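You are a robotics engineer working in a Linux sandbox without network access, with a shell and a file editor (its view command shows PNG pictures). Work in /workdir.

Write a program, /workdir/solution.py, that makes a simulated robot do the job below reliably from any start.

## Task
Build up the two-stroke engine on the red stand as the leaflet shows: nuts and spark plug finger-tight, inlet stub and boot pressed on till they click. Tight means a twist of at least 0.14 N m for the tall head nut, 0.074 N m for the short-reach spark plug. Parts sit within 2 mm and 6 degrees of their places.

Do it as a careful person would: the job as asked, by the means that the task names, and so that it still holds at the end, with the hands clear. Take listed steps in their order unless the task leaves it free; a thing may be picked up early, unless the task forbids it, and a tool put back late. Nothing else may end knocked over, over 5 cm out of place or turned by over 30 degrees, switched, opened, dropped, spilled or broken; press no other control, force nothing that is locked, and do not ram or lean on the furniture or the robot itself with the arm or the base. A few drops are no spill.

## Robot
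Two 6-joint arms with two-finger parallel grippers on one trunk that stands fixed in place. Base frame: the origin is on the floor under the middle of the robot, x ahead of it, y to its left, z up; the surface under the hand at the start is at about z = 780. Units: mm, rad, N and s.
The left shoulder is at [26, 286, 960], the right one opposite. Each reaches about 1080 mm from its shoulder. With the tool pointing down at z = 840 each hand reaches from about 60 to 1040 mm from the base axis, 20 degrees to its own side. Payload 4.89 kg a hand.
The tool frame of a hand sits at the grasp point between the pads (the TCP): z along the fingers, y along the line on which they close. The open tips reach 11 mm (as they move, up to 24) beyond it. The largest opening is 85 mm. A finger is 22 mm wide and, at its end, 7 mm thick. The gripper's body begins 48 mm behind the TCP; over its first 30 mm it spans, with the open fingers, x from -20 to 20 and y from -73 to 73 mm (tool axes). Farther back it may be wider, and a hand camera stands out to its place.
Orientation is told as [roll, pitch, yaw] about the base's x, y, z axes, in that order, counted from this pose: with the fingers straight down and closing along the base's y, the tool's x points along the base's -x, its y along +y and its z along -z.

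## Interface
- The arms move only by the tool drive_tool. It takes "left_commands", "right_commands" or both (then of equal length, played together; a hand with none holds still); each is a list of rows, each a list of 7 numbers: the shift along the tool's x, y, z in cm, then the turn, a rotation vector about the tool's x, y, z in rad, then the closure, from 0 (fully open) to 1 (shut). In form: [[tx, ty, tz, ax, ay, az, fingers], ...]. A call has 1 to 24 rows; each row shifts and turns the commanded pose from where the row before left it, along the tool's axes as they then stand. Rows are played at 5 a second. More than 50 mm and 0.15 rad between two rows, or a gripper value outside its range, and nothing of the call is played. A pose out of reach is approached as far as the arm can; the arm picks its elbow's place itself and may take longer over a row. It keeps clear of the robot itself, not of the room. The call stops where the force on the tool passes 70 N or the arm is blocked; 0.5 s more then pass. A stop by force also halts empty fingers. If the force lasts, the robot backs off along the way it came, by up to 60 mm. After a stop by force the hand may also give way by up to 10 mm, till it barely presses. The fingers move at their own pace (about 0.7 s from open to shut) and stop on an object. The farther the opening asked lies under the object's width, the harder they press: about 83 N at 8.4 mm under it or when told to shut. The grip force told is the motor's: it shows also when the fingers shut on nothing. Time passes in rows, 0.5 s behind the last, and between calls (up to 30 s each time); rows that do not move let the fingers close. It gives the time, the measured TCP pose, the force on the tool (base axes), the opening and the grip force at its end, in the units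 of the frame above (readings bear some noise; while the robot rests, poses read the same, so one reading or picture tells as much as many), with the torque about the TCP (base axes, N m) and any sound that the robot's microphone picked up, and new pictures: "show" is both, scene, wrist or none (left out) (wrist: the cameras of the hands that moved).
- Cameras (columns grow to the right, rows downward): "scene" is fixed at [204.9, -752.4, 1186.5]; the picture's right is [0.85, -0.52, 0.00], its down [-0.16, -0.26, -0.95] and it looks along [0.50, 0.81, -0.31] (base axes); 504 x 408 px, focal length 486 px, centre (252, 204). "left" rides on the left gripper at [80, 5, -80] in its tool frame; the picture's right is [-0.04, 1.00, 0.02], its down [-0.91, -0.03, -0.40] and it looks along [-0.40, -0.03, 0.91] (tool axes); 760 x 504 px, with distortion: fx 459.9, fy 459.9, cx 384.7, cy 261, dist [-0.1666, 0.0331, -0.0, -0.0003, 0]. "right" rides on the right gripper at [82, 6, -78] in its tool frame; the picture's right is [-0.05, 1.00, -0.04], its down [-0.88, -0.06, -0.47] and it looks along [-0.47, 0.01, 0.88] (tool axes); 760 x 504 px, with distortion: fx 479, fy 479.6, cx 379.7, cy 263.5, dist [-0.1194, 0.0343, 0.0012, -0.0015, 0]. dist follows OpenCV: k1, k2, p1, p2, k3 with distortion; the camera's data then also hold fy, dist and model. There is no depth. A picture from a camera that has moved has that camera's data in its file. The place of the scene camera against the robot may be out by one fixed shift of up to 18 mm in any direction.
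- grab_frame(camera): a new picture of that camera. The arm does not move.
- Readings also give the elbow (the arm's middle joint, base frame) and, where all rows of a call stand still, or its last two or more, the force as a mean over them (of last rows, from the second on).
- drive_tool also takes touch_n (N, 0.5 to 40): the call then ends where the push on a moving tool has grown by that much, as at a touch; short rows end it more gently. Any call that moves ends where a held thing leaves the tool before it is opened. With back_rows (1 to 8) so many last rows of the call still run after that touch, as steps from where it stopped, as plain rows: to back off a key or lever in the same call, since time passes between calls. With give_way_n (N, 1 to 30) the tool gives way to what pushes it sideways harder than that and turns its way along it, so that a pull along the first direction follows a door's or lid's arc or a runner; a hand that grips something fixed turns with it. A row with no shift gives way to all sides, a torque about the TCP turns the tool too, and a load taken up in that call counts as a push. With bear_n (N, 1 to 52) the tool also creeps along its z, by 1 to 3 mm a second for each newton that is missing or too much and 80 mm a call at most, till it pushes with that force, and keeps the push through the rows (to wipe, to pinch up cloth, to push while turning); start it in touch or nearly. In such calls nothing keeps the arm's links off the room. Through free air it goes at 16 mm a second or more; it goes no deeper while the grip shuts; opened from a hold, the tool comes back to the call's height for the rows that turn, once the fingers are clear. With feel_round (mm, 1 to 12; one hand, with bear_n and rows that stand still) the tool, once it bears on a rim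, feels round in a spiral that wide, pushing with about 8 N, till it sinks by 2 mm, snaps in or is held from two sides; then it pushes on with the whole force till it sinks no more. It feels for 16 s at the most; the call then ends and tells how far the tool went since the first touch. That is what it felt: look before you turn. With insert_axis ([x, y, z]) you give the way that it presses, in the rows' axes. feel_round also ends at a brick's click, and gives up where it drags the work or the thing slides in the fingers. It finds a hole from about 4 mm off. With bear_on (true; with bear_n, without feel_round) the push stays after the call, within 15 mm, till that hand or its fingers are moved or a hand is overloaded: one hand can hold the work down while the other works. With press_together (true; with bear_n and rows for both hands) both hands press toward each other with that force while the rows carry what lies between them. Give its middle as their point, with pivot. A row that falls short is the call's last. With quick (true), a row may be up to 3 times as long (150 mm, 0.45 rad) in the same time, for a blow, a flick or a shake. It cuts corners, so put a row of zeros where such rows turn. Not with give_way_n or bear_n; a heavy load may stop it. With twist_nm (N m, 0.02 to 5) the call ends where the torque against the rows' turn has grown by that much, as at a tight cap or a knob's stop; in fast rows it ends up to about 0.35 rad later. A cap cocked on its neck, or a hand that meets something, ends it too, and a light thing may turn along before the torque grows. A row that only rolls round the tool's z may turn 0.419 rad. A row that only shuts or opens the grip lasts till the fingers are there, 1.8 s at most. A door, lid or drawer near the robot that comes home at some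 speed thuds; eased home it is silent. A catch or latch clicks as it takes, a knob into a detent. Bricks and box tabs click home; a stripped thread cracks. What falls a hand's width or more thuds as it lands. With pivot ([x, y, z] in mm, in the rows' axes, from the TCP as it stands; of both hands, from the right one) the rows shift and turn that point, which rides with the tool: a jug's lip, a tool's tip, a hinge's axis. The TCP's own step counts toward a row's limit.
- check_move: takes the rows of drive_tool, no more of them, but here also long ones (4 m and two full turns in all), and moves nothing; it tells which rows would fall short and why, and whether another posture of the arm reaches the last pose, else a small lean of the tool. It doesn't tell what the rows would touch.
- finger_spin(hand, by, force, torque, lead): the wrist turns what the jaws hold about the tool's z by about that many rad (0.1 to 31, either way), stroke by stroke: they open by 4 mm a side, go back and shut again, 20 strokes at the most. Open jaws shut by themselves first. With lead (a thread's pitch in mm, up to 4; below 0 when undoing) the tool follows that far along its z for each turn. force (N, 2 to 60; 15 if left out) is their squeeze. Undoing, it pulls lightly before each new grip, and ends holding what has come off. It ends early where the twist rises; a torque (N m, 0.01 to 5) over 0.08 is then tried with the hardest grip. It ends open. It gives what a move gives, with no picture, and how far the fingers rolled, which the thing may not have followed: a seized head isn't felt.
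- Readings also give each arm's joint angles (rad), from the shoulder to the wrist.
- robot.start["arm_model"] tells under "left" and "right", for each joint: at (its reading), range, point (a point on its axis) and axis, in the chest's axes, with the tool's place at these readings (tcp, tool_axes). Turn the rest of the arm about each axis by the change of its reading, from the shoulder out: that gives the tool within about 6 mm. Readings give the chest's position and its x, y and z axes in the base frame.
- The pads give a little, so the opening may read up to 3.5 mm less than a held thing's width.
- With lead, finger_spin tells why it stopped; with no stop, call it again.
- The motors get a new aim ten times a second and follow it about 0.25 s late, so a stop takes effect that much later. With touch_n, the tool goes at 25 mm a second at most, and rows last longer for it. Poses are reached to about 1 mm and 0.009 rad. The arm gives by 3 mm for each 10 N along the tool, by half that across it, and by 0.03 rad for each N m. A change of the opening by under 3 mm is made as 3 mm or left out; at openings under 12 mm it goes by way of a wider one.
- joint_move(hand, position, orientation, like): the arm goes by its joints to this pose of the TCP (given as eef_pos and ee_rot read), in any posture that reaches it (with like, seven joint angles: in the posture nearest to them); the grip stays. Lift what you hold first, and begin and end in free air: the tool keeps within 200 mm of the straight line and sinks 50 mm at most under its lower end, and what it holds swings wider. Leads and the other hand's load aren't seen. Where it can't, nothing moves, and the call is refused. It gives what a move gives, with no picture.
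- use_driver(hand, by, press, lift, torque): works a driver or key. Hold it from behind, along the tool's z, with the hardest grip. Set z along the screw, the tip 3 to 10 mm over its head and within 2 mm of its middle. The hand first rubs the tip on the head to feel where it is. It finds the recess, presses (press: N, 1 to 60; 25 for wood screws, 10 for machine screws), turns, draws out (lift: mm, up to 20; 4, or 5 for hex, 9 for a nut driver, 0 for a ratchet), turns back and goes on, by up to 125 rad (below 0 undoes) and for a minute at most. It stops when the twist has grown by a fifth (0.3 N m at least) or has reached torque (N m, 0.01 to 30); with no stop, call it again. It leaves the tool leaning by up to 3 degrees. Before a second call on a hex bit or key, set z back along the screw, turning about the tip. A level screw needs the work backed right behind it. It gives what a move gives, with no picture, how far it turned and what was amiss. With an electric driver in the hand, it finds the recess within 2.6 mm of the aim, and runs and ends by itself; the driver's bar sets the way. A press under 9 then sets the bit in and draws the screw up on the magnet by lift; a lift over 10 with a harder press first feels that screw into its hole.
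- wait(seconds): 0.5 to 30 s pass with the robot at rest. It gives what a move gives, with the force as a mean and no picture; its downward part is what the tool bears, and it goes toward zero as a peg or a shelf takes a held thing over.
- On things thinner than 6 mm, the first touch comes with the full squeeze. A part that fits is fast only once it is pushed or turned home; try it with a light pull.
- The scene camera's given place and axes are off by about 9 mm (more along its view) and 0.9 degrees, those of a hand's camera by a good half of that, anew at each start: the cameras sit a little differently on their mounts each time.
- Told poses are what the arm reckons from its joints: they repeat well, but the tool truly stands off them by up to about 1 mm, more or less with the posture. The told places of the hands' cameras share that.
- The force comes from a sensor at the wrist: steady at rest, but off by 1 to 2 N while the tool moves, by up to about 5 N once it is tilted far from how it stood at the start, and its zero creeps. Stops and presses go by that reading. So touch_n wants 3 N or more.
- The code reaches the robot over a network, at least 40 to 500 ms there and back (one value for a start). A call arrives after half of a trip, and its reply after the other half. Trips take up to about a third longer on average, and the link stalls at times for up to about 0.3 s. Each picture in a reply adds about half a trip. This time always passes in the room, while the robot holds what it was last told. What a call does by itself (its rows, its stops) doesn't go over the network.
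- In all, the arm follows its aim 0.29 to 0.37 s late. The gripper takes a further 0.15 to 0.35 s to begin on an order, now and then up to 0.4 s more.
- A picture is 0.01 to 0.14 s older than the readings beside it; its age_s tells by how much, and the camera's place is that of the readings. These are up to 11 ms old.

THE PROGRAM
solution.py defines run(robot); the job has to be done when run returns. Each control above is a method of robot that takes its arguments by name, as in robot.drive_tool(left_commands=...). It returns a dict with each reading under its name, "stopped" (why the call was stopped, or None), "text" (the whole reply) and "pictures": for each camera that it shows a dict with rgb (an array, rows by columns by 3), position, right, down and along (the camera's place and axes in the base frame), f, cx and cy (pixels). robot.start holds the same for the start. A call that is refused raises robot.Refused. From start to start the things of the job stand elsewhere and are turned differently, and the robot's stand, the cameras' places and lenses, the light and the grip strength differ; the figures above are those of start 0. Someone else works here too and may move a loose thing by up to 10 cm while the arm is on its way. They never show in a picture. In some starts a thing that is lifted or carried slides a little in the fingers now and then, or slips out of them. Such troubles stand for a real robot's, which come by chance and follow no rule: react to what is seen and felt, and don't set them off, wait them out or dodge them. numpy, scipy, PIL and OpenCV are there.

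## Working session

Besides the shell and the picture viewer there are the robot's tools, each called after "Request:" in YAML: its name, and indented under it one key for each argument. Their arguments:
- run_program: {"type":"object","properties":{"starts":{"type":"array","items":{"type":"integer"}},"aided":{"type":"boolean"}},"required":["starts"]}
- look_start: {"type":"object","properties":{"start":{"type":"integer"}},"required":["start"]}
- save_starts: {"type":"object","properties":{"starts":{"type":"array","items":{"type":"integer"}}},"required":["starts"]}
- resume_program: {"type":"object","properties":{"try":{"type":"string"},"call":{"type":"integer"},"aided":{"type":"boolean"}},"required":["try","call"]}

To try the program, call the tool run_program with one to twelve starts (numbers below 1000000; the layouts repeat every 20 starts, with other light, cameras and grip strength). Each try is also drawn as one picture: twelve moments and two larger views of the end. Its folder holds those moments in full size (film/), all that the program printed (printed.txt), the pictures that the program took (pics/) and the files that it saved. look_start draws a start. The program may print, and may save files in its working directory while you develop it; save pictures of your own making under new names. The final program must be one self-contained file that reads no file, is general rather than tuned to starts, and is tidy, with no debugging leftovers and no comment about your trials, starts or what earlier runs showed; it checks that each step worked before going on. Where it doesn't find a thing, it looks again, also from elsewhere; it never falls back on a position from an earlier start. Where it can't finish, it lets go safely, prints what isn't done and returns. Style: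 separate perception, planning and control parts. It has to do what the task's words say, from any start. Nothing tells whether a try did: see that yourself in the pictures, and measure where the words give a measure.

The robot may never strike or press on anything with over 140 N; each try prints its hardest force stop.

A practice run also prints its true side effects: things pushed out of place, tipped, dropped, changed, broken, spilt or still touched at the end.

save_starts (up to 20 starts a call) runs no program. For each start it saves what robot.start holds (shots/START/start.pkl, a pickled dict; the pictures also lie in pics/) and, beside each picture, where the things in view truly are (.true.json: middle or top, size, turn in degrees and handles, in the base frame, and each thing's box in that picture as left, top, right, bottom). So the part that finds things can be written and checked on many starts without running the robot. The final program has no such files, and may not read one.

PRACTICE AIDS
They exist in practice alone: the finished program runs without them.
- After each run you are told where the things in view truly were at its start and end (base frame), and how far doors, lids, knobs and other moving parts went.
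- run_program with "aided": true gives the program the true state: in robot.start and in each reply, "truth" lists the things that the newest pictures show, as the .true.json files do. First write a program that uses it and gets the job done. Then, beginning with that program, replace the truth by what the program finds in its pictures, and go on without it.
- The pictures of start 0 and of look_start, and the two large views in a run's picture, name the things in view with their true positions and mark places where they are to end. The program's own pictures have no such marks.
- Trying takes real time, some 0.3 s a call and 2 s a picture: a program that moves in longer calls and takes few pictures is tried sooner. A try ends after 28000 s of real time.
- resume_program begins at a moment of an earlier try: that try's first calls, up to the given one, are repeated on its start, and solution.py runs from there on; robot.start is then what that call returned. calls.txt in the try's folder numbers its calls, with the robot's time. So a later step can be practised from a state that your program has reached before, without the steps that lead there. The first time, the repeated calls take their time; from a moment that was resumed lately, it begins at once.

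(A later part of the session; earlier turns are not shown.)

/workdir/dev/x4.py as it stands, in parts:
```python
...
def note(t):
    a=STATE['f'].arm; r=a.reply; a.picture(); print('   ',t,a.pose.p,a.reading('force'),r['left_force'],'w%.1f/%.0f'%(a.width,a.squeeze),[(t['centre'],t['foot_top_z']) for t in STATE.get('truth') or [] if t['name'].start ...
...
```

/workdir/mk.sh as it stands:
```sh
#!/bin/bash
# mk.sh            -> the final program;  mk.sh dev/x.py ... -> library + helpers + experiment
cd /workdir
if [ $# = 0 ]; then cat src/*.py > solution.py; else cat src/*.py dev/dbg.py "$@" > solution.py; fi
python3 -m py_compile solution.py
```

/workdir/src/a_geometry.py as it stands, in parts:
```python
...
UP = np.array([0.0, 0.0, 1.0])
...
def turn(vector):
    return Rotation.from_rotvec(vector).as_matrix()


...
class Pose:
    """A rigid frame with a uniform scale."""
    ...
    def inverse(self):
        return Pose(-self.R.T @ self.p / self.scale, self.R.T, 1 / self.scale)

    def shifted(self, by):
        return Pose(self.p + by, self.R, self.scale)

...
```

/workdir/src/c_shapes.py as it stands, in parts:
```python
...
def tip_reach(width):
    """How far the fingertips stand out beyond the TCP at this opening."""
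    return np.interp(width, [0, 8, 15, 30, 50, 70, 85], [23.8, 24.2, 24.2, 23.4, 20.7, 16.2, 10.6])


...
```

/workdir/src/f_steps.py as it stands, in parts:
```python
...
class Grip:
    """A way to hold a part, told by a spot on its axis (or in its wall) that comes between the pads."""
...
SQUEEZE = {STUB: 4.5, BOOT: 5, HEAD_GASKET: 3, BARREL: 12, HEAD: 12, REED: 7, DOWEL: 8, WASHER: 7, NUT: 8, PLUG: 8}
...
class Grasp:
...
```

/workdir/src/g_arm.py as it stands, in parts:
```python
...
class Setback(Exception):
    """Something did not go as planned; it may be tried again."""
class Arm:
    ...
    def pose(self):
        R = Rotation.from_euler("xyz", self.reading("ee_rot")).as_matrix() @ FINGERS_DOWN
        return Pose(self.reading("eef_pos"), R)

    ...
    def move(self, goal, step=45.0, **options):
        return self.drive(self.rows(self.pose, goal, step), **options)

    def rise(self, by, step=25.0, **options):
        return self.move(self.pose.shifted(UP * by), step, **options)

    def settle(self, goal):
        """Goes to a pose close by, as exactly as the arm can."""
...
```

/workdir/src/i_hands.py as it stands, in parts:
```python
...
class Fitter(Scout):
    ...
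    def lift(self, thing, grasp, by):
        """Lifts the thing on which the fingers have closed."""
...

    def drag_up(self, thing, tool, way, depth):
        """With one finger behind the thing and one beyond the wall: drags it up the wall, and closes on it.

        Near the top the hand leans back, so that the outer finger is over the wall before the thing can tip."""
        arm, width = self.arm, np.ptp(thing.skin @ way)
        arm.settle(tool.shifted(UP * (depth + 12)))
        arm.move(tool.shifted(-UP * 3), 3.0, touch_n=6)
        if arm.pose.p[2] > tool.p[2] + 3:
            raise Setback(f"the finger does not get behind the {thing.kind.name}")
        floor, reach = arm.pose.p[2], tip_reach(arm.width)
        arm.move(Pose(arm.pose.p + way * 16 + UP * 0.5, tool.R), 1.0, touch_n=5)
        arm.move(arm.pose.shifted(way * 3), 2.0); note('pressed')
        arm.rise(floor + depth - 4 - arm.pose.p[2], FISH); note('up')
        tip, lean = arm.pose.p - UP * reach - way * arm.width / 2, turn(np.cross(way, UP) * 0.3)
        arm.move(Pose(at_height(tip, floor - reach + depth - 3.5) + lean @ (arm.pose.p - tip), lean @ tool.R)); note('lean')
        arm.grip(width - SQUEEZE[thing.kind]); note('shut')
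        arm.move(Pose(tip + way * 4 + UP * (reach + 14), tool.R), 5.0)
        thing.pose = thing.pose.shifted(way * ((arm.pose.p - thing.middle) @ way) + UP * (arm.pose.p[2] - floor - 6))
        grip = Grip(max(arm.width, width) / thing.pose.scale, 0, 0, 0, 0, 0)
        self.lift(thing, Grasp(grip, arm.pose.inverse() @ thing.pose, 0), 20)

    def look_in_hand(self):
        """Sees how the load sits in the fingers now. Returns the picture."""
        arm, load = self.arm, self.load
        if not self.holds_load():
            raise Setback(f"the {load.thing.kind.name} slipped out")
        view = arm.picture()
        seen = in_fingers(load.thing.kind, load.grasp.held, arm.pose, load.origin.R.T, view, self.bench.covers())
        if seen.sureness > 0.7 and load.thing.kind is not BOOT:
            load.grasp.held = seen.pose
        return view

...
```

```bash
cd /workdir && cat src/j_job.py && cat dev/x2.py dev/x3.py dev/who.py dev/dbg.py
```

```text
# =====================================================================================
# The job
# =====================================================================================

def bring_part(fitter, step, failed):
    """Takes one part of the step's kind to its seat, if need be by way of a free spot."""
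    bench = fitter.bench
    for _ in range(10):
        astray, fitter.astray = fitter.astray, None
        if astray:
            fitter.seek(astray.kind, [(astray.middle, 200)])
        if not bench.of_kind(step.kind):
            if not fitter.seek(step.kind, fitter.haunts(step.kind)):
                raise Unfinished(f"the {step.kind.name} is not found")
        planner = Planner(bench, step, fitter.arm.linkage, failed)
        transfer = planner.choose()
        if not transfer.thing and bench.nested(step.kind):
            try:
                fitter.fish_out(bench.nested(step.kind))
            except Setback as setback:
                print(f"  {setback}")
                fitter.free_hand()
            fitter.survey_tray(bench.boards[TRAY].pose.p)
            continue
        if not transfer.thing:
            for thing in bench.of_kind(step.kind):
                bench.doubt(thing)
            raise Setback(f"the fingers cannot get at the {step.kind.name}")
        failed.append(transfer.grasp.grip)
        try:
            fitter.take(transfer.thing, transfer.grasp)
        except Moved as news:
            print(f"  {news}")
        failed.pop()
        if fitter.load and transfer.to_seat:
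            return fitter.put_on(step, planner.placing(fitter.load.grasp) or transfer.placing)
        if fitter.load:
            fitter.put_down(transfer.grasp.tool_at(transfer.placing.part), transfer.placing.part)
    raise Setback(f"the {step.kind.name} could not be taken")


def carry_out(fitter, step):
    """Does one step of the leaflet, and sees that the part sits as it should."""
    bench = fitter.bench
    fitter.use("right" if step.kind in SMALL_PARTS else "left")
    fitter.arm.clicked = False
    offset, failed = None, []       # the part's pose relative to its seat, once it is seen there
    for _ in range(6):
        redone = placed = offset is not None
        fastened = False
        try:
            if not placed:
                bring_part(fitter, step, failed)
                placed = True
            if step.pitch:
                fitter.screw_home(step, offset.p[2] if redone else step.rests)
            elif step.clicks or redone:
                fitter.press_on(step, offset.p[2] if redone else step.meets)
            fastened = True
        except Setback as setback:
            print(f"  {setback}")
            fitter.free_hand()
        offset = fitter.inspect(step, placed)
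        if offset is None:
            fitter.astray = Thing(step.kind, bench.seat(step)) if placed else fitter.astray
            continue
        fitter.astray = None
        if offset.p[2] < (step.slack if redone else 1.7) and (fastened or not (step.clicks or step.pitch)):
            bench.fitted[step] = bench.engine.inverse() @ bench.seat(step) @ offset
            return
    raise Unfinished(f"the {step.kind.name} does not get onto its seat")


def run(robot):
    fitter = Fitter(robot)
    try:
        fitter.survey()
        for step in STEPS:
            carry_out(fitter, step)
            print(f"{step.kind.name}: on")
    except (Unfinished, Setback, robot.Refused) as reason:
        left = [step.kind.name for step in STEPS if not fitter.bench or step not in fitter.bench.fitted]
        print(f"Stopped: {reason}. Not done: {', '.join(left)}.")
        fitter.free_hand()
    with suppress(Setback):
        fitter.park()
STOP_AT=99

# experiments: fish_out on layout 9, forced drops on the others
STOP_AT=12
def true(n): print('    TRUE',[(t['name'][:4],t['centre'],t['foot_top_z']) for t in STATE.get('truth') or [] if t['name'].startswith(n)])
DROP={}
_drv=Arm.drive
def drive(a,rows,**k):
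    f=STATE['f']; st=STATE.get('step')
    if f.load and not k and len(rows)>8 and DROP.get(st) and max(norm(np.array(rows)[:,:3]))>1.2:
        n=int(DROP.pop(st)*len(rows)); rows=[list(r) for r in rows[:n+3]]
        for r in rows[n:]: r[6]=max(0,1-(f.load.grasp.width+5)/85)
        _drv(a,rows); _drv(a,a.still(4)); print('  FORCED DROP',f.load.thing.kind.name,a.pose.p.round(),'engine',f.bench.engine.inverse()(a.pose.p).round()); a.emptied=True
        return 'the held thing left the tool'
    return _drv(a,rows,**k)
Arm.drive=drive
_co=carry_out
TN={REED:'reed',STUB:'rubb',DOWEL:'holl',BASE_GASKET:'gree',BARREL:'finn',HEAD_GASKET:'copp',HEAD:'cyli',WASHER:'head w',NUT:'tall'}
def carry_out(f,st):
    try: _co(f,st)
    except Unfinished as e:
        if 'dev stop' in str(e) or st.kind in (BARREL,HEAD): raise
        print('  GIVEN UP',e); true(TN[st.kind]); f.free_hand(); f.astray=None
_haunts=Scout.haunts; Scout.haunts=lambda s,k:_haunts(s,k)[:4]
_main=_run
def _run(robot):
    global FISH
    if min(norm(np.subtract(k,robot.start["left_eef_pos"])) for k in WHO)>2:
        rng=np.random.default_rng(int(sum(robot.start["left_eef_pos"])*10))
        for k,p in enumerate((.3,.3,.4,.4,.6,.2,.7,.3,.5,.5,.5,.5)):
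            if rng.random()<p: DROP[k]=rng.uniform(.15,.9)
        return _main(robot)
    s=who(robot); FISH={9:(10,6.5,9,0,1),29:(12,9,6,1,1),49:(8,12,6,0,1),1009:(16,7,9,1,2.5)}[s]
    print('start',s); f=Fitter(robot); f.survey_right(); b=f.bench
    for _ in range(3):
        t=b.nested(DOWEL); true('holl'); print(b.boards[TRAY].pose.p,b.boards[TRAY].pose.yaw,t and (b.boards[TRAY].pose@NEST).inverse()(t.middle),t and t.pose.tilt)
        if not t: break
        try: f.fish_out(t)
        except Setback as e: print(e); f.arm.picture(); f.free_hand(); f.survey_tray(b.boards[TRAY].pose,f.look_over(b.boards[TRAY].pose.p))
WHO={(543, 142, 1170): 3, (541, 148, 1105): 1009, (545, 130, 1141): 500012, (541, 146, 1172): 8, (558, 54, 1087): 5, (555, 78, 1075): 17, (536, 164, 1183): 9, (554, 82, 1104): 2, (462, 108, 1181): 11, (542, 144, 1170): 13, (543, 139, 1112): 6, (559, 45, 1091): 14, (471, 52, 1141): 19, (544, 135, 1160): 29, (540, 149, 1122): 30, (538, 158, 1157): 49, (560, 197, 1083): 7, (537, 161, 1141): 0, (562, 218, 1126): 1010, (471, 58, 1141): 20, (524, 199, 1153): 10, (592, 272, 1161): 18, (535, 166, 1134): 15, (467, 81, 1150): 32, (469, 69, 1155): 12, (452, 143, 1193): 16, (574, 155, 1121): 50, (544, 135, 1126): 4, (541, 148, 1169): 40, (515, 222, 1144): 1}
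def who(robot): return min(WHO.items(),key=lambda kv:norm(np.subtract(kv[0],robot.start["left_eef_pos"])))[1]


# ---- development helpers
import pickle, time
np.set_printoptions(precision=2,suppress=True,linewidth=200)
LOG=[]; STATE={}
def T3(p): return (p.p,p.R,p.scale)
def ps(p): return '%s y%.1f t%.1f'%(p.p,np.degrees(p.yaw),np.degrees(p.tilt))
def wrapf(owner,name,after,before=None):
    g=globals(); f=g[name] if owner is None else getattr(owner,name)
    def w(*a,**k):
        b=before(*a,**k) if before else None
        r=f(*a,**k); after(r,b,*a,**k); return r
    if owner is None: g[name]=w
    else: setattr(owner,name,w)
def mark(views,tag,kind,pose,score=0):
    for v in views: v.log['fits'].append((tag,kind,T3(pose),score))
def _pic(v,b,a):
    v.log=dict(side=a.side,tool=(a.pose.p,a.pose.R),width=a.width,fits=[],tag='',t=a.reply['time_s'],step=STATE.get('step',-1),truth=STATE.get('truth')); LOG.append(v.log)
wrapf(Arm,'picture',_pic)
def _drive(r,b,a,rows,**k):
    if k or r:
        h=re.search(r'heard:.*',a.reply['text'])
        print('      %.0f %s d%s F%s Tz%.2f w%.1f/%.0f %s %s'%(a.reply['time_s'],','.join('%s%g'%(n[:2],x) for n,x in k.items() if n!='insert_axis'),(a.pose.p-b).round(1),a.reading('force'),a.reading('wrist_torque')[2],a.width,a.squeeze,'STOP' if r and ('changed by' in r or 'grew by' in r) else (r or '').split('): ')[-1][:70],h.group(0) if h else ''))
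    elif 'heard:' in a.reply['text']: print('      %.0f'%a.reply['time_s'],re.search(r'heard:.*',a.reply['text']).group(0))
wrapf(Arm,'drive',_drive,lambda a,*x,**k:a.pose.p)
wrapf(Arm,'tighten',lambda r,b,a,*x:print('    tighten',r,a.reply.get('fingers rolled'),a.reply['stopped'] if not r else ''))
wrapf(Arm,'grip_lightly',lambda r,b,a,w,*x:print('    light w %.1f asked %.1f reads %.1f f %.1f'%(w,a.asked_width,a.width,a.squeeze)))
wrapf(Arm,'grip',lambda r,b,a,w:STATE.setdefault('gl',[]).append('%.1f:%.1f'%(w,a.squeeze)) if w>66 and a.squeeze>.5 else 0)
wrapf(Arm,'grip_lightly',lambda *a:print('    levels',*STATE.pop('gl',[])))
wrapf(None,'calibrate',lambda r,b,V:print('  cal',len(V),len(r[0]),'%.2f'%r[1],V[0].mount.error.p,turn_vector(V[0].mount.error.R)*1000))
wrapf(None,'measure_engine',lambda r,b,g,V,x:print('  engine %.2f'%r.score,ps(r.pose),'s %.4f'%r.pose.scale))
def _search(r,b,s,w,c,re_,V,*x):
    print('  search',' '.join('%s%.0f'%(t.kind.name[:2],t.score*100) for t in r))
    for t in r: mark(V,'search',t.kind.name,t.pose,t.score)
wrapf(Bench,'search',_search)
def _again(r,b,t,v,c): print('    again #%d %.2f'%(len(LOG)-1,r.score),r.middle-t.middle,'%.0f deg'%np.degrees(norm(turn_vector(r.pose.R@t.pose.R.T)))); mark([v],'again',t.kind.name,r.pose,r.score)
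wrapf(None,'look_again',_again)
def _fing(r,b,k,h,tool,u,v,*x):
    a=STATE['f'].arm; print('    hand #%d %.2f'%(len(LOG)-1,r.score),r.middle-h(k.middle),np.degrees(turn_vector(r.pose.R@h.R.T)).round(1),'w%.1f/%.0f'%(a.width,a.squeeze)); mark([v],'hand',k.name,tool@r.pose,r.score)
wrapf(None,'in_fingers',_fing)
def _foll(r,b,s,V,about,*x,**k): print('    follow %.2f'%r,s.engine(b.inverse()(about))-about,'%.2f'%np.degrees(s.engine.yaw-b.yaw)); mark(V,'follow','engine',s.engine)
wrapf(Bench,'follow_engine',_foll,lambda s,*a,**k:s.engine)
def _seat(r,b,s,st,V): print('    seat #%d %.2f'%(len(LOG)-1,r.score),ps(s.seat(st).inverse()@r.pose)); mark(V,'seat',st.kind.name,r.pose,r.score)
wrapf(Bench,'on_seat',_seat)
def _choose(t,b,p):
    if t.thing: g=t.grasp.grip; print('    plan %s %s %.1f/%.1f a%.2f h%g p%g s%g%s open %.1f fall %.1f'%('seat' if t.to_seat else 'DETOUR '+t.thing.kind.name,t.thing.middle.round(),t.cost,t.grasp.cost,g.angle,g.height,g.past,g.aside,' E'*g.endwise,t.grasp.opening-t.grasp.width,t.placing.fall))
wrapf(Planner,'choose',_choose)
wrapf(Fitter,'lower',lambda r,b,f,st,home,m,fall,*x:print('    lower aim',b,'left %.1f meets %.1f fall %.1f'%(r,m,fall)),lambda f,st,home,*x:(f.arm.pose.p-home.p)[:2])
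wrapf(None,'exhaust_side',lambda r,b,t,V:print('  exhaust',len(V),'%.0f lead %.0f'%(np.degrees(r[0].yaw),r[1]),[x['yaw'] for x in STATE.get('truth') or [] if x['name'][:4]=='finn']))
def dump(f):
    b=f.bench
    return dict(engine=T3(b.engine),fitted=[(STEPS.index(s),T3(p)) for s,p in b.fitted.items()],boards=[(t.kind.name,T3(t.pose)) for t in b.boards.values()],loose=[(t.kind.name,T3(t.pose)) for t in b.loose],side=f.arm.side,mounts={k:T3(a.mount.error) for k,a in f.arms.items()},call=STATE['calls'],model=STATE['model'])
def save():
    f=STATE['f']; pickle.dump(dict(log=LOG,states=STATE['states'],mounts={k:T3(a.mount.error) for k,a in f.arms.items()}),open('log.pkl','wb'))
def _carry(f,st):
    STATE['step']=k=STEPS.index(st); STATE['states'][k]=dump(f); save()
    print('STEP',k,st.kind.name,'t %.0f call %d real %.0f'%(f.arm.reply['time_s'],STATE['calls'],time.time()-STATE['t0']))
    if k>=globals().get('STOP_AT',99): raise Unfinished('dev stop')
wrapf(None,'carry_out',lambda *a:0,_carry)
wrapf(Fitter,'__init__',lambda r,b,f,robot:STATE.update(f=f))
class Spy:
    def __init__(s,r): s._r=r; s.start=r.start; s.Refused=r.Refused
    def __getattr__(s,n):
        def f(**k):
            STATE['calls']+=1; r=getattr(s._r,n)(**k)
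            if n=='grab_frame': STATE['truth']=r.get('truth')
            return r
        return f
_run=run
def run(robot):
    STATE.update(calls=0,states={},t0=time.time())
    R=globals().get('RESUME')
    if R:
        K={k.name:k for k in list(globals().values()) if isinstance(k,Kind)}; P=lambda t:Pose(np.array(t[0]),np.array(t[1]),t[2])
        robot.start['arm_model']=R['model']; robot.start['pictures']={s:robot.grab_frame(camera=s)['pictures'][s] for s in ('left','right')}; STATE['calls']=R['call']+2
        def survey(f):
            f.bench=b=Bench(P(R['engine'])); b.fitted={STEPS[i]:P(p) for i,p in R['fitted']}; b.boards={K[n]:Thing(K[n],P(p)) for n,p in R['boards']}; b.loose=[Thing(K[n],P(p),.6) for n,p in R['loose']]; f.arm=f.arms[R['side']]
            for k,a in f.arms.items(): a.mount.error=P(R['mounts'][k])
        Scout.survey=survey
        co=carry_out; globals()['carry_out']=lambda f,st:st in f.bench.fitted or co(f,st)
    STATE['model']=robot.start['arm_model']
    try: _run(Spy(robot))
    except Exception as e:
        import traceback; print(traceback.format_exc()); STATE['step']='%s Error %r'%(STATE.get('step'),e)
    finally: save(); print(' '*2200+'\nEND real %.0f step %s'%(time.time()-STATE['t0'],STATE.get('step')))
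```

```bash
cd /workdir && cat src/h_looks.py src/g_arm.py
```

```text
# =====================================================================================
# Control: getting about and looking
# =====================================================================================

ROUND_ENGINE = [(-1.3, 0.2), (0, 0.65), (0, -0.4), (1.3, 0.2), (0.6, 0.5), (0, 0.15), (-0.6, 0.5), (-0.9, 0.8), (0.9, 0.8)]
FROM_ABOVE = [(1.4, -0.1), (0, 0.2), (0, -0.9), (-1.4, -0.1), (-0.7, 0.1), (0.7, 0.1), (0, -0.3), (0, 0.5)]
CLOSE_PAIR = [(-0.7, 0.15), (0.7, 0.15), (0.6, 0.5), (-0.6, 0.5), (0, 0.6)]
STRAIGHT_DOWN = [(0, -0.45), (1.4, -0.45), (-1.4, -0.45), (2.6, -0.45), (0, 0)]
ROUND_BARREL = [(0, -0.55), (0, -0.95), (1.6, 0.0), (0, 0.2), (-1.6, 0.0), (-0.8, 0.1), (0.8, 0.1), (2.4, 0.0)]
SMALL_PARTS = (REED, STUB, DOWEL, WASHER, NUT, PLUG, BOOT)
LARGE_PARTS = (BASE_GASKET, BARREL, HEAD_GASKET, HEAD)
TABLE_Z = 780.0                 # roughly; only for aiming the first pictures
RACK_SIDE = (-30, 260, 0)       # likewise: the large parts lie to the left of the engine, the small ones to its right


class Unfinished(Exception):
    """The job cannot go on."""


class Scout:
    """Moves one hand at a time over the bench, and keeps what is known of the bench up to date."""

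    def __init__(self, robot):
        self.arms = {side: Arm(robot, side) for side in ("left", "right")}
        self.arm, self.bench = self.arms["left"], None

    def use(self, side):
        """Goes on with this hand, with the other one out of its way."""
        if self.arm.side != side:
            self.park()
            self.arm = self.arms[side]

    def park(self):
        self.go(self.arm.linkage.parked)

    def go(self, goal, carried=np.zeros((0, 3))):
        """Moves the hand over all that is in the way. `carried` are points on its load, in the tool's frame."""
        arm = self.arm
        for _ in range(3):
            way = route(arm.linkage, self.relief(), arm.pose, goal, arm.asked_width, carried)
            stopped = arm.swing(way, 32 if len(carried) else 45)
            if stopped and (len(carried) and arm.emptied or "left the tool" not in stopped):
                raise Setback(stopped)
            if norm(goal.p - arm.pose.p) < 8:
                return
        raise Setback("the hand does not get to its place")

    def relief(self):
        """The heights of all that is known to stand about; before anything is known, a safe level."""
        return self.bench.relief(self.bench.engine.p, 2.0) if self.bench else Relief(TABLE_Z + 240, [], np.zeros(3), 2.0, cells=2)

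    def look(self, target, distance, angles, count):
        """Pictures of the target from the first so many of these angles that the hand can get to."""
        arm, relief, views = self.arm, self.relief(), []
        arm.asked_width = OPEN
        for pose in viewpoints(arm.linkage, relief, arm.camera, target, distance, angles):
            with suppress(Setback):
                self.go(pose)
                views.append(arm.picture())
            if len(views) == count:
                break
        return views

    def look_over(self, centre, reach=220):
        """Pictures from four sides of the bench round a centre."""
        return self.look(at_height(centre, self.bench.engine.p[2]), reach * self.arm.focal / 305, FROM_ABOVE, 4)

    def survey(self):
        """Calibrates both hands' cameras and finds the engine, the boards and the parts."""
        self.survey_right()
        self.survey_left()

    def survey_right(self):
        self.use("right")
        rough, far_view = self.seek_engine()
        engine_views = self.look(rough(UP * 90), 310, ROUND_ENGINE, 5)
        calibrate([far_view] + engine_views)
        self.bench = bench = Bench(find_engine(rough, engine_views).pose)
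        tray, tray_views = self.seek_tray()
        tray_views += self.look_over(tray.pose.p)
        calibrate([far_view] + engine_views + tray_views)
        engine = find_engine(bench.engine, engine_views)
        if engine.sureness < 0.9:
            raise Unfinished("the engine is not seen clearly")
        bench.engine = engine.pose
        self.survey_tray(tray.pose.p, tray_views)

    def survey_tray(self, centre, views=None):
        """Finds the tray and the small parts that are still wanted, afresh."""
        bench, views = self.bench, views or self.look_over(centre)
        bench.boards[TRAY] = bench.find_tray(centre, 72, views)
        bench.loose = [thing for thing in bench.loose if thing.kind not in SMALL_PARTS]
        wanted = Counter(step.kind for step in STEPS if step.kind in SMALL_PARTS and step not in bench.fitted)
        self.note([thing for thing in bench.search(wanted, centre, 210, views) if thing.sureness > 0.87])

    def survey_left(self):
        self.use("left")
        bench = self.bench
        centre = bench.engine.p + RACK_SIDE
        views = self.look(centre, 0.95 * self.arm.focal, [(0, -0.3), (0, 0), (0, 0.3)], 1) + self.look_over(centre)
        calibrate(views + self.look(bench.engine(UP * 90), 310, ROUND_ENGINE, 4))
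        self.note([thing for thing in bench.search(Counter(LARGE_PARTS), centre, (260, 190), views) if thing.sureness > 1])

    def note(self, things):
        """Adds newly found things to what is known of the bench."""
        self.bench.loose += things
        if RACK not in self.bench.boards and {BASE_GASKET, HEAD_GASKET} <= {thing.kind for thing in self.bench.loose}:
            self.bench.place_rack()
        for thing in things:
            if thing.kind is BARREL:
                self.seek_exhaust(thing)

    def seek_exhaust(self, barrel):
        """Looks at the barrel from more and more sides, till it is plain which way round it stands."""
        views = []
        for angles in ROUND_BARREL:
            views += self.look(barrel.middle, 270, [angles], 1)
            barrel.pose, lead = exhaust_side(barrel, views)
            if lead > 40:
                return

    def seek_engine(self):
        for x, y in ((600, 0), (450, 0), (750, 0), (600, -200), (600, 200)):
            for view in self.look(np.array([x, y, TABLE_Z]), 540, [(-0.5, 0.1), (0, 0.35)], 1):
                engine = spot_engine(view, TABLE_Z)
                if engine.sureness > 0.95:
                    return engine.pose, view
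        raise Unfinished("the engine is not found")

    def seek_tray(self):
        for shift in ((-40, -260, 0), (-160, -260, 0), (80, -260, 0), (-40, -420, 0)):
            centre = self.bench.engine.p + shift
            views = self.look(centre, 0.95 * self.arm.focal, [(0, -0.3), (0, 0), (0, 0.3)], 1)
            tray = views and self.bench.find_tray(centre, 150, views)
            if tray and tray.sureness > 1:
                return tray, views
        raise Unfinished("the tray is not found")

    def haunts(self, kind):
        """Where to look for a thing of this kind, as centres and reaches: its board first, then farther afield."""
        tray, engine = self.bench.boards[TRAY].pose.p, self.bench.engine.p
        home = tray if kind in SMALL_PARTS else engine + RACK_SIDE
        corners = np.array([(-1, -1, 0), (1, -1, 0), (1, 1, 0), (-1, 1, 0)])
        return ([(home, 220), (engine, 220)] + [(home + 65 * corner, 150) for corner in corners]
                + [(middle + 150 * corner, 220) for middle in (home, engine) for corner in corners])

    def seek(self, kind, haunts):
        """Looks for one more thing of a kind in each of these places in turn. Returns whether it is found."""
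        best = Thing(kind, self.bench.engine)
        for tried, (centre, reach) in enumerate(haunts):
            views = self.look_over(centre, reach)
            best = best_of([best, *(views and self.bench.search({kind: 1}, centre, reach, views))])
            if best.sureness > 0.95 - 0.02 * tried:
                self.note([best])
                return True
        return False

    def inspect(self, step, expected):
        """Looks at the step's seat. Returns the part's pose relative to the seat, or None if it isn't there."""
        bench = self.bench
        target = bench.seat(step)(UP * step.kind.height)
        views = self.look(target, 200, CLOSE_PAIR, 2)
        if not views:
            raise Unfinished(f"the seat of the {step.kind.name} cannot be seen")
        bench.follow_engine(views, target, [(step.kind.shape, bench.seat(step))])
        seen = bench.on_seat(step, views)
        return bench.seat(step).inverse() @ seen.pose if seen.sureness > (0.65 if expected else 1.02) else None


# =====================================================================================
# Control: one arm
# =====================================================================================

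class Setback(Exception):
    """Something did not go as planned; it may be tried again."""


class Arm:
    def __init__(self, robot, side):
        self.robot, self.side = robot, side
        self.mount = Mount()
        self.linkage = Linkage(robot.start["arm_model"][side], robot.start["chest position"])
        self.reply = robot.start
        self.asked_width = min(self.width, OPEN)
        self.clicked = False        # whether a click has been heard
        self.emptied = False        # whether a held thing has left the fingers
        view = View(robot.start["pictures"][side], self.mount)
        self.camera, self.focal = self.pose.inverse() @ view.pose, view.focal[0]

    def reading(self, name):
        return np.array(self.reply[f"{self.side}_{name}"], float)

    @property
    def pose(self):
        R = Rotation.from_euler("xyz", self.reading("ee_rot")).as_matrix() @ FINGERS_DOWN
        return Pose(self.reading("eef_pos"), R)

    @property
    def width(self):
        return float(self.reading("width"))

    @property
    def squeeze(self):
        return float(self.reading("finger_force"))

    @property
    def closure(self):
        return 1 - self.asked_width / OPEN

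    def rows(self, start, goal, step=45.0, angle=0.14):
        """Rows that carry the tool along a straight line."""
        spin, shift = turn_vector(start.R.T @ goal.R), goal.p - start.p
        count = int(np.ceil(max(norm(shift) / step, norm(spin) / angle, 1)))
        return [[*((start.R @ turn(spin * k / count)).T @ shift / count / 10), *(spin / count), self.closure]
                for k in range(count)]

    def steps(self, shifts):
        """Rows that shift the tool by so much each, in the base's axes."""
        return [[*(shift @ self.pose.R / 10), 0, 0, 0, self.closure] for shift in shifts]

    def still(self, count):
        return self.steps(np.zeros((count, 3)))

    def drive(self, rows, **options):
        """Plays the rows. Returns why they were stopped, or None."""
        for first in range(0, len(rows), 24):
            commands = np.array(rows[first:first + 24], float).tolist()
            self.reply = self.robot.drive_tool(**{f"{self.side}_commands": commands}, **options)
            self.clicked |= bool(re.search(r"heard:.*(snap|click)", self.reply["text"]))
            stopped = self.reply["stopped"]
            if stopped and "left the tool" in stopped:
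                self.reply = self.robot.wait(seconds=1.5)   # rubber that gives in the grip only seems to have left
                self.emptied |= self.squeeze < 6
            if stopped:
                return stopped

    def move(self, goal, step=45.0, **options):
        return self.drive(self.rows(self.pose, goal, step), **options)

    def rise(self, by, step=25.0, **options):
        return self.move(self.pose.shifted(UP * by), step, **options)

    def settle(self, goal):
        """Goes to a pose close by, as exactly as the arm can."""
        for _ in range(4):
            self.move(goal, 15.0)
            miss = goal.p - self.pose.p
            if norm(miss[:2]) < 0.35 and abs(miss[2]) < 1:
                return
        if norm(miss) > 2.5:
            raise Setback("the hand does not get to its place")

    def swing(self, goals, step=45.0):
        """Moves through free air, turning the hand the way that its last joint allows. Returns why it was stopped."""
        rows, at = [], self.pose
        for goal in goals:
            if norm(goal.p - at.p) + 100 * norm(turn_vector(goal.R.T @ at.R)) > 1 or goal is goals[-1]:
                for pose in self.linkage.between(at, goal, step):
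                    rows += self.rows(at, pose, 49.0, 0.148)
                    at = pose
                rows += self.still(1)
        return self.drive(rows)

    def jiggle(self, radius):
        """Circles twice on the level."""
        ring = [turn_z(angle)[:, 0] * radius for angle in np.arange(16) * np.pi / 4]
        self.drive(self.steps(np.diff(ring, axis=0, prepend=0, append=0)))

    def press(self, force, **options):
        """Bears straight down with this force."""
        self.drive(self.still(5), bear_n=force, insert_axis=(-UP @ self.pose.R).tolist(), **options)

    def roll(self, angle, lead=0.0, step=0.41, **options):
        """Turns about the tool's own axis, advancing by `lead` for each turn."""
        count = int(np.ceil(abs(angle) / step + 1e-6))
        row = [0, 0, lead * angle / (2 * np.pi) / count / 10, 0, 0, angle / count, self.closure]
        return self.drive([row] * count, **options)

    def grip(self, width):
        self.asked_width = float(np.clip(width, 0, OPEN))
        self.drive(self.still(1))

    def grip_lightly(self, width, force):
        """Closes on a thing a little further each time, till the pads bear on it with about this force."""
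        asked, least, most = width + 0.6, 0.6 * force, 1.55 * force
        for _ in range(40):
            self.grip(asked)
            if least < self.squeeze < most:
                return
            asked, most = (asked + 0.25, most * 1.15) if self.squeeze > least else (asked - 0.2, most)
            if asked < width - 3:
                break
            self.grip(asked + 5)
        raise Setback("the fingers get no light hold")

    def tighten(self, pitch, torque):
        """Turns what is between the fingers till it resists with this torque. Returns whether it did."""
        self.reply = self.robot.finger_spin(hand=self.side, by=4.0, force=25, torque=torque, lead=pitch)
        self.asked_width = min(self.width, OPEN)
        return "torque asked" in (self.reply["stopped"] or "")

    def picture(self):
        view = View(self.robot.grab_frame(camera=self.side)["pictures"][self.side], self.mount)
        mask_hand(view, self.pose, self.width)
        return view
```

```bash
cd /workdir && cat dev/x4.py; for r in runs/031_*; do echo == $r; grep -v '^ *$' $r/printed.txt | cut -c1-220 | head -60; done
```

```text
def true(n): print('    TRUE',[(t['centre'],t['foot_top_z']) for t in STATE.get('truth') or [] if t['name'].startswith(n)])
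def note(t):
    a=STATE['f'].arm; r=a.reply; a.picture(); print('   ',t,a.pose.p,a.reading('force'),r['left_force'],'w%.1f/%.0f'%(a.width,a.squeeze),[(t['centre'],t['foot_top_z']) for t in STATE.get('truth') or [] if t['name'].startswith('holl')][:1])
def _run(robot):
    global FISH
    rng=np.random.default_rng(int(sum(robot.start["left_eef_pos"])*10))
    FISH=1.6
    f=Fitter(robot); f.survey_right(); b=f.bench; print('FISH',FISH)
    t=b.nested(DOWEL)
    if not t: return
    try: f.fish_out(t)
    except Setback as e: print(e); f.arm.picture(); f.free_hand()
    true('holl')
wrapf(Bench,'follow_nest',lambda r,b,s,v:print('    nest slid',r(s.boards[TRAY].pose(NEST.p))-s.boards[TRAY].pose(NEST.p),'%.1f'%np.degrees(r.yaw)))
== runs/031_start49
  engine 0.76 [470.71 119.21 780.  ] y-86.5 t0.0 s 0.9891
  cal 6 1373 0.19 [-1.03  2.47  9.03] [ 3.84 -1.2  -1.86]
  engine 0.71 [475.3  116.33 778.69] y-86.4 t0.0 s 0.9777
  engine 0.71 [475.3  116.32 778.7 ] y-86.4 t0.0 s 0.9776
  cal 11 2087 0.22 [-0.79  2.38  9.76] [ 4.43 -1.82 -1.39]
  engine 0.71 [475.23 116.36 778.55] y-86.4 t0.0 s 0.9761
  engine 0.71 [475.23 116.36 778.55] y-86.4 t0.0 s 0.9762
  search bo69 wa85 wa83 wa82 do71 wa82 in72 sp51 re65 do59 nu42 nu40 nu40 nu39
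FISH 1.6
    again #11 0.74 [-0.25 -0.14  0.  ] 0 deg
      109 to5 d[  1.9   0.  -14.7] F[ 2.4 -1.7 -1.3] Tz0.15 w0.0/27 STOP 
      111 be45,be1 d[-0.1 -1.3  0. ] F[ 0.3  3.6 43. ] Tz0.12 w0.0/24  
    nest slid [ 0.47 -1.57  0.  ] 0.0
      124 to6 d[  0.7   0.1 -30.3] F[-0.2 -0.4  0.9] Tz0.00 w22.0/0 STOP 
      126 to5 d[ 3.4 -0.5 -0.3] F[-2.  -0.4 -0.7] Tz-0.02 w22.4/0 STOP 
    pressed [547.8 -63.2 811.5] [-7.1  0.1  0.4] [4.1, 1.8, 44.7] w23.1/4 [([541.0, -69.0, 794.0], [787.0, 801.0])]
    up [548.2 -63.1 825. ] [-5.9 -0.3 -1.4] [5.4, 1.2, 44.8] w22.9/2 [([541.0, -69.0, 805.0], [798.0, 811.0])]
    lean [541.  -63.5 831. ] [-5.4  1.1  0.1] [5.7, 1.1, 45.0] w22.9/2 [([541.0, -69.0, 808.0], [800.0, 815.0])]
    shut [539.  -63.3 830.2] [-10.8  -1.1   1. ] [15.2, -0.7, 43.5] w11.2/34 [([545.0, -69.0, 807.0], [801.0, 814.0])]
    hand #17 0.63 [ 0.63 -0.23  0.  ] [-1.6 -1.9  0. ] w9.9/34
      169 to4 d[  0.6   0.2 -23.9] F[-0.2 -0.2  0.6] Tz0.00 w9.7/34 STOP 
    TRUE [([544.0, -69.0, 835.0], [828.0, 842.0]), ([444.0, -111.0, 794.0], [787.0, 801.0])]
END real 668 step None
== runs/031_start69
  engine 0.71 [475.29 113.4  780.  ] y-87.0 t0.0 s 0.9717
  cal 6 1417 0.18 [ 1.1  -1.11 -2.12] [-5.82  4.6  -2.32]
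  engine 0.73 [474.81 116.7  779.61] y-86.6 t0.0 s 0.9747
  engine 0.73 [474.81 116.7  779.61] y-86.6 t0.0 s 0.9746
  cal 11 2365 0.21 [ 1.41 -1.97 -1.95] [-6.79  3.83 -2.29]
  engine 0.73 [474.81 116.73 778.65] y-86.6 t0.0 s 0.9754
  engine 0.73 [474.81 116.73 778.65] y-86.6 t0.0 s 0.9754
  search bo69 wa89 wa88 wa87 wa86 sp56 in73 re72 do66 nu51 nu49 nu48 do55 nu44
FISH 1.6
    again #11 0.75 [0.14 0.07 0.  ] 0 deg
      102 to5 d[ -0.5   0.2 -15.1] F[-0.4  0.5 -0.2] Tz-0.02 w0.0/60 STOP 
      104 be45,be1 d[-0.1  0.  -0.3] F[-2.   8.5 42.7] Tz-0.12 w0.0/65  
    nest slid [-0.04 -0.28  0.  ] 0.0
      116 to6 d[ -0.6   0.4 -31.2] F[-0.4 -0.4  0.3] Tz0.02 w22.0/0 STOP 
      118 to5 d[ 4.8 -0.8 -0.1] F[-2.4 -0.1  0. ] Tz0.00 w22.0/0 STOP 
    pressed [546.3 -61.4 811. ] [-7.8 -2.3  2.4] [-3.2, 6.4, 44.3] w22.4/3 [([540.0, -67.0, 794.0], [787.0, 801.0])]
    up [546.9 -61.3 824.1] [-6.6 -0.9 -1.5] [-1.0, 5.7, 44.3] w22.4/3 [([540.0, -67.0, 806.0], [799.0, 813.0])]
    lean [539.9 -61.5 829.6] [-5.9 -0.6 -0.6] [-0.4, 5.5, 44.1] w22.4/3 [([541.0, -67.0, 807.0], [800.0, 815.0])]
    shut [537.2 -62.2 829.9] [-13.2  -1.2   0.1] [11.0, 5.2, 44.8] w10.4/74 [([544.0, -68.0, 806.0], [799.0, 814.0])]
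    hand #17 0.67 [ 0.19  0.01 -0.  ] [-3.1 -2.5  0. ] w9.6/75
      155 to4 d[  1.1  -0.8 -21.7] F[-0.8 -0.7  0.7] Tz0.01 w9.6/74 STOP 
    TRUE [([544.0, -66.0, 834.0], [827.0, 841.0]), ([447.0, -109.0, 794.0], [787.0, 801.0])]
END real 593 step None
== runs/031_start89
  engine 0.73 [474.09 105.56 780.  ] y-86.1 t0.0 s 0.9626
  cal 6 1448 0.17 [ 5.75  4.02 -3.37] [5.12 3.56 8.68]
  engine 0.72 [474.23 116.36 777.08] y-86.7 t0.0 s 0.9769
  engine 0.72 [474.23 116.36 777.08] y-86.7 t0.0 s 0.9768
  cal 11 2514 0.22 [ 5.46  3.99 -3.11] [4.99 4.74 7.  ]
  engine 0.73 [474.19 116.35 777.3 ] y-86.6 t0.0 s 0.9757
  engine 0.73 [474.2  116.35 777.3 ] y-86.6 t0.0 s 0.9757
  search wa85 wa85 wa83 wa83 in73 bo59 re70 sp53 do63 nu49 do57 nu40 nu39
FISH 1.6
    again #11 0.79 [-0.08 -0.11  0.  ] 0 deg
      98 to5 d[  0.5  -1.2 -13.8] F[ 1.1 -0.3  1.7] Tz-0.01 w0.0/42 STOP 
      100 be45,be1 d[ 0.  -0.6 -0.3] F[-0.3  5.  43.9] Tz0.05 w0.0/41  
    nest slid [ 0.24 -0.72  0.  ] -0.2
      114 to6 d[ -1.3   0.7 -30.6] F[-0.4  0.3  0.5] Tz0.02 w21.6/0 STOP 
      117 to5 d[ 5.3 -0.4  0. ] F[-0.8 -0.3  0.2] Tz0.01 w21.6/0 STOP 
    pressed [547.1 -61.6 810.3] [-6.6 -1.   0. ] [2.0, 4.0, 45.1] w22.5/3 [([541.0, -68.0, 794.0], [787.0, 801.0])]
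    up [546.9 -61.5 824.6] [-5.  -0.5  0.1] [2.6, 3.5, 45.7] w21.9/3 [([539.0, -68.0, 797.0], [789.0, 806.0])]
    lean [540.2 -62.  829.2] [-4.8  1.5  0.9] [2.9, 3.7, 45.6] w21.9/2 [([539.0, -68.0, 798.0], [790.0, 807.0])]
    shut [541.7 -61.7 829. ] [0.6 1.4 1.7] [7.3, 0.0, 45.1] w0.0/41 [([539.0, -67.0, 792.0], [786.0, 798.0])]
the fingers missed the dowel
    TRUE [([536.0, -65.0, 792.0], [786.0, 798.0]), ([444.0, -107.0, 794.0], [787.0, 801.0])]
END real 559 step None
== runs/031_start9
  engine 0.82 [478.3  115.53 780.  ] y-86.6 t0.0 s 0.9630
  cal 6 858 0.16 [ 0.38 -0.94 -6.88] [ 2.41 -0.98 -1.4 ]
  engine 0.79 [474.69 116.52 778.31] y-86.5 t0.0 s 0.9753
  engine 0.79 [474.69 116.52 778.31] y-86.5 t0.0 s 0.9753
  cal 11 1582 0.21 [ 0.49 -0.88 -6.59] [ 2.62 -0.82 -1.68]
  engine 0.79 [474.58 116.61 778.41] y-86.5 t0.0 s 0.9744
  engine 0.79 [474.58 116.61 778.41] y-86.5 t0.0 s 0.9743
  search do81 bo70 sp62 wa88 do76 wa86 wa86 wa86 re78 in77 nu56 nu55 nu55 nu51
FISH 1.6
    again #11 0.80 [-0.02 -0.33  0.  ] 0 deg
      109 to5 d[  0.   -0.3 -14.8] F[0.3 0.  1.5] Tz-0.02 w0.0/39 STOP 
      110 be45,be1 d[-0.5  0.1 -0.3] F[-3.6 10.4 44.7] Tz-0.14 w0.0/38  
    nest slid [ 0.42 -0.45  0.  ] -0.0
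      125 to6 d[  0.1  -0.7 -30.2] F[-0.1 -0.8  0.8] Tz0.03 w21.6/0 STOP 
      128 to5 d[3.5 0.5 0.3] F[-1.9  0.2  0.1] Tz0.00 w22.0/1 STOP 
    pressed [546.2 -61.7 811.3] [-7.5 -0.3  1.8] [-1.9, 8.6, 43.9] w22.4/4 [([540.0, -68.0, 794.0], [787.0, 801.0])]
    up [546.  -61.  824.9] [-7.8  0.7 -0.5] [0.1, 7.1, 43.7] w22.4/4 [([539.0, -66.0, 799.0], [790.0, 807.0])]
    lean [539.5 -61.5 830.7] [-6.8 -1.1  0.8] [1.4, 6.7, 43.0] w22.4/2 [([538.0, -67.0, 801.0], [792.0, 809.0])]
    shut [541.8 -62.1 831.2] [-0.6 -1.9  0.9] [1.7, 1.5, 44.7] w0.0/35 [([538.0, -67.0, 795.0], [786.0, 804.0])]
the fingers missed the dowel
    TRUE [([537.0, -66.0, 795.0], [787.0, 804.0]), ([444.0, -109.0, 794.0], [787.0, 801.0])]
END real 623 step None
```

```bash
cd /workdir && cat dev/ed.py && python3 - <<'E'
import sys; sys.path.insert(0,'dev')
from ed import *
s=open('src/i_hands.py').read()
a=s.index('    def drag_up'); b=s.index('    def look_in_hand')
new='''    def drag_up(self, thing, tool, way, depth):
        """With one finger behind the thing and one beyond the wall: drags it up the wall, and closes on it.

        The hand leans a little toward the wall, so that the thing lies along the pad. Near the top it leans back,
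        so that the outer finger is over the wall before the thing can tip."""
        arm, width = self.arm, np.ptp(thing.skin @ way)
        tip = -(UP * tip_reach(arm.width) + way * arm.width / 2) @ tool.R

        def leaning(angle, shift):
            R = turn(np.cross(UP, way) * angle) @ tool.R
            return Pose(arm.pose(tip) + shift - R @ tip, R)

        arm.settle(tool.shifted(UP * (depth + 12)))
        arm.move(tool.shifted(-UP * 3), 3.0, touch_n=6)
        if arm.pose.p[2] > tool.p[2] + 3:
            raise Setback(f"the finger does not get behind the {thing.kind.name}")
        floor = arm.pose(tip)[2]
        arm.move(leaning(FISH, UP * (0.5 + 25 * FISH)))
        arm.move(arm.pose.shifted(way * 16), 1.0, touch_n=5)
        arm.move(arm.pose.shifted(way * 3), 2.0); note('pressed')
        arm.rise(floor + depth - 4 - arm.pose(tip)[2], 1.6); note('up')
        arm.move(leaning(-0.3, UP * (floor + depth - 3.5 - arm.pose(tip)[2]))); note('lean')
        arm.grip(width - SQUEEZE[thing.kind]); note('shut')
        arm.move(leaning(0.0, way * 6 + UP * 14), 5.0)
        thing.pose = thing.pose.shifted(way * ((arm.pose.p - thing.middle) @ way) + UP * (arm.pose(tip)[2] - floor - 6))
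        grip = Grip(max(arm.width, width) / thing.pose.scale, 0, 0, 0, 0, 0)
        self.lift(thing, Grasp(grip, arm.pose.inverse() @ thing.pose, 0), 20)

'''
open('src/i_hands.py','w').write(s[:a]+new+s[b:])
s=open('dev/x4.py').read().replace('FISH=1.6','FISH=rng.choice([.06,.11])')
open('dev/x4.py','w').write(s)
E
./mk.sh dev/x4.py
```

```text
def sub(f,*pairs):
    p='/workdir/'+f; s=open(p).read()
    for a,b in zip(pairs[::2],pairs[1::2]):
        assert s.count(a)==1,(f,s.count(a),a)
        s=s.replace(a,b)
    open(p,'w').write(s)
def cut(f,a,b,new):
    """replace from the start of a up to (not including) b; b=None: to the end"""
    p='/workdir/'+f; s=open(p).read(); assert s.count(a)==1,(f,s.count(a),a)
    i=s.index(a); j=s.index(b,i+1) if b else len(s)
    open(p,'w').write(s[:i]+new+s[j:])
```

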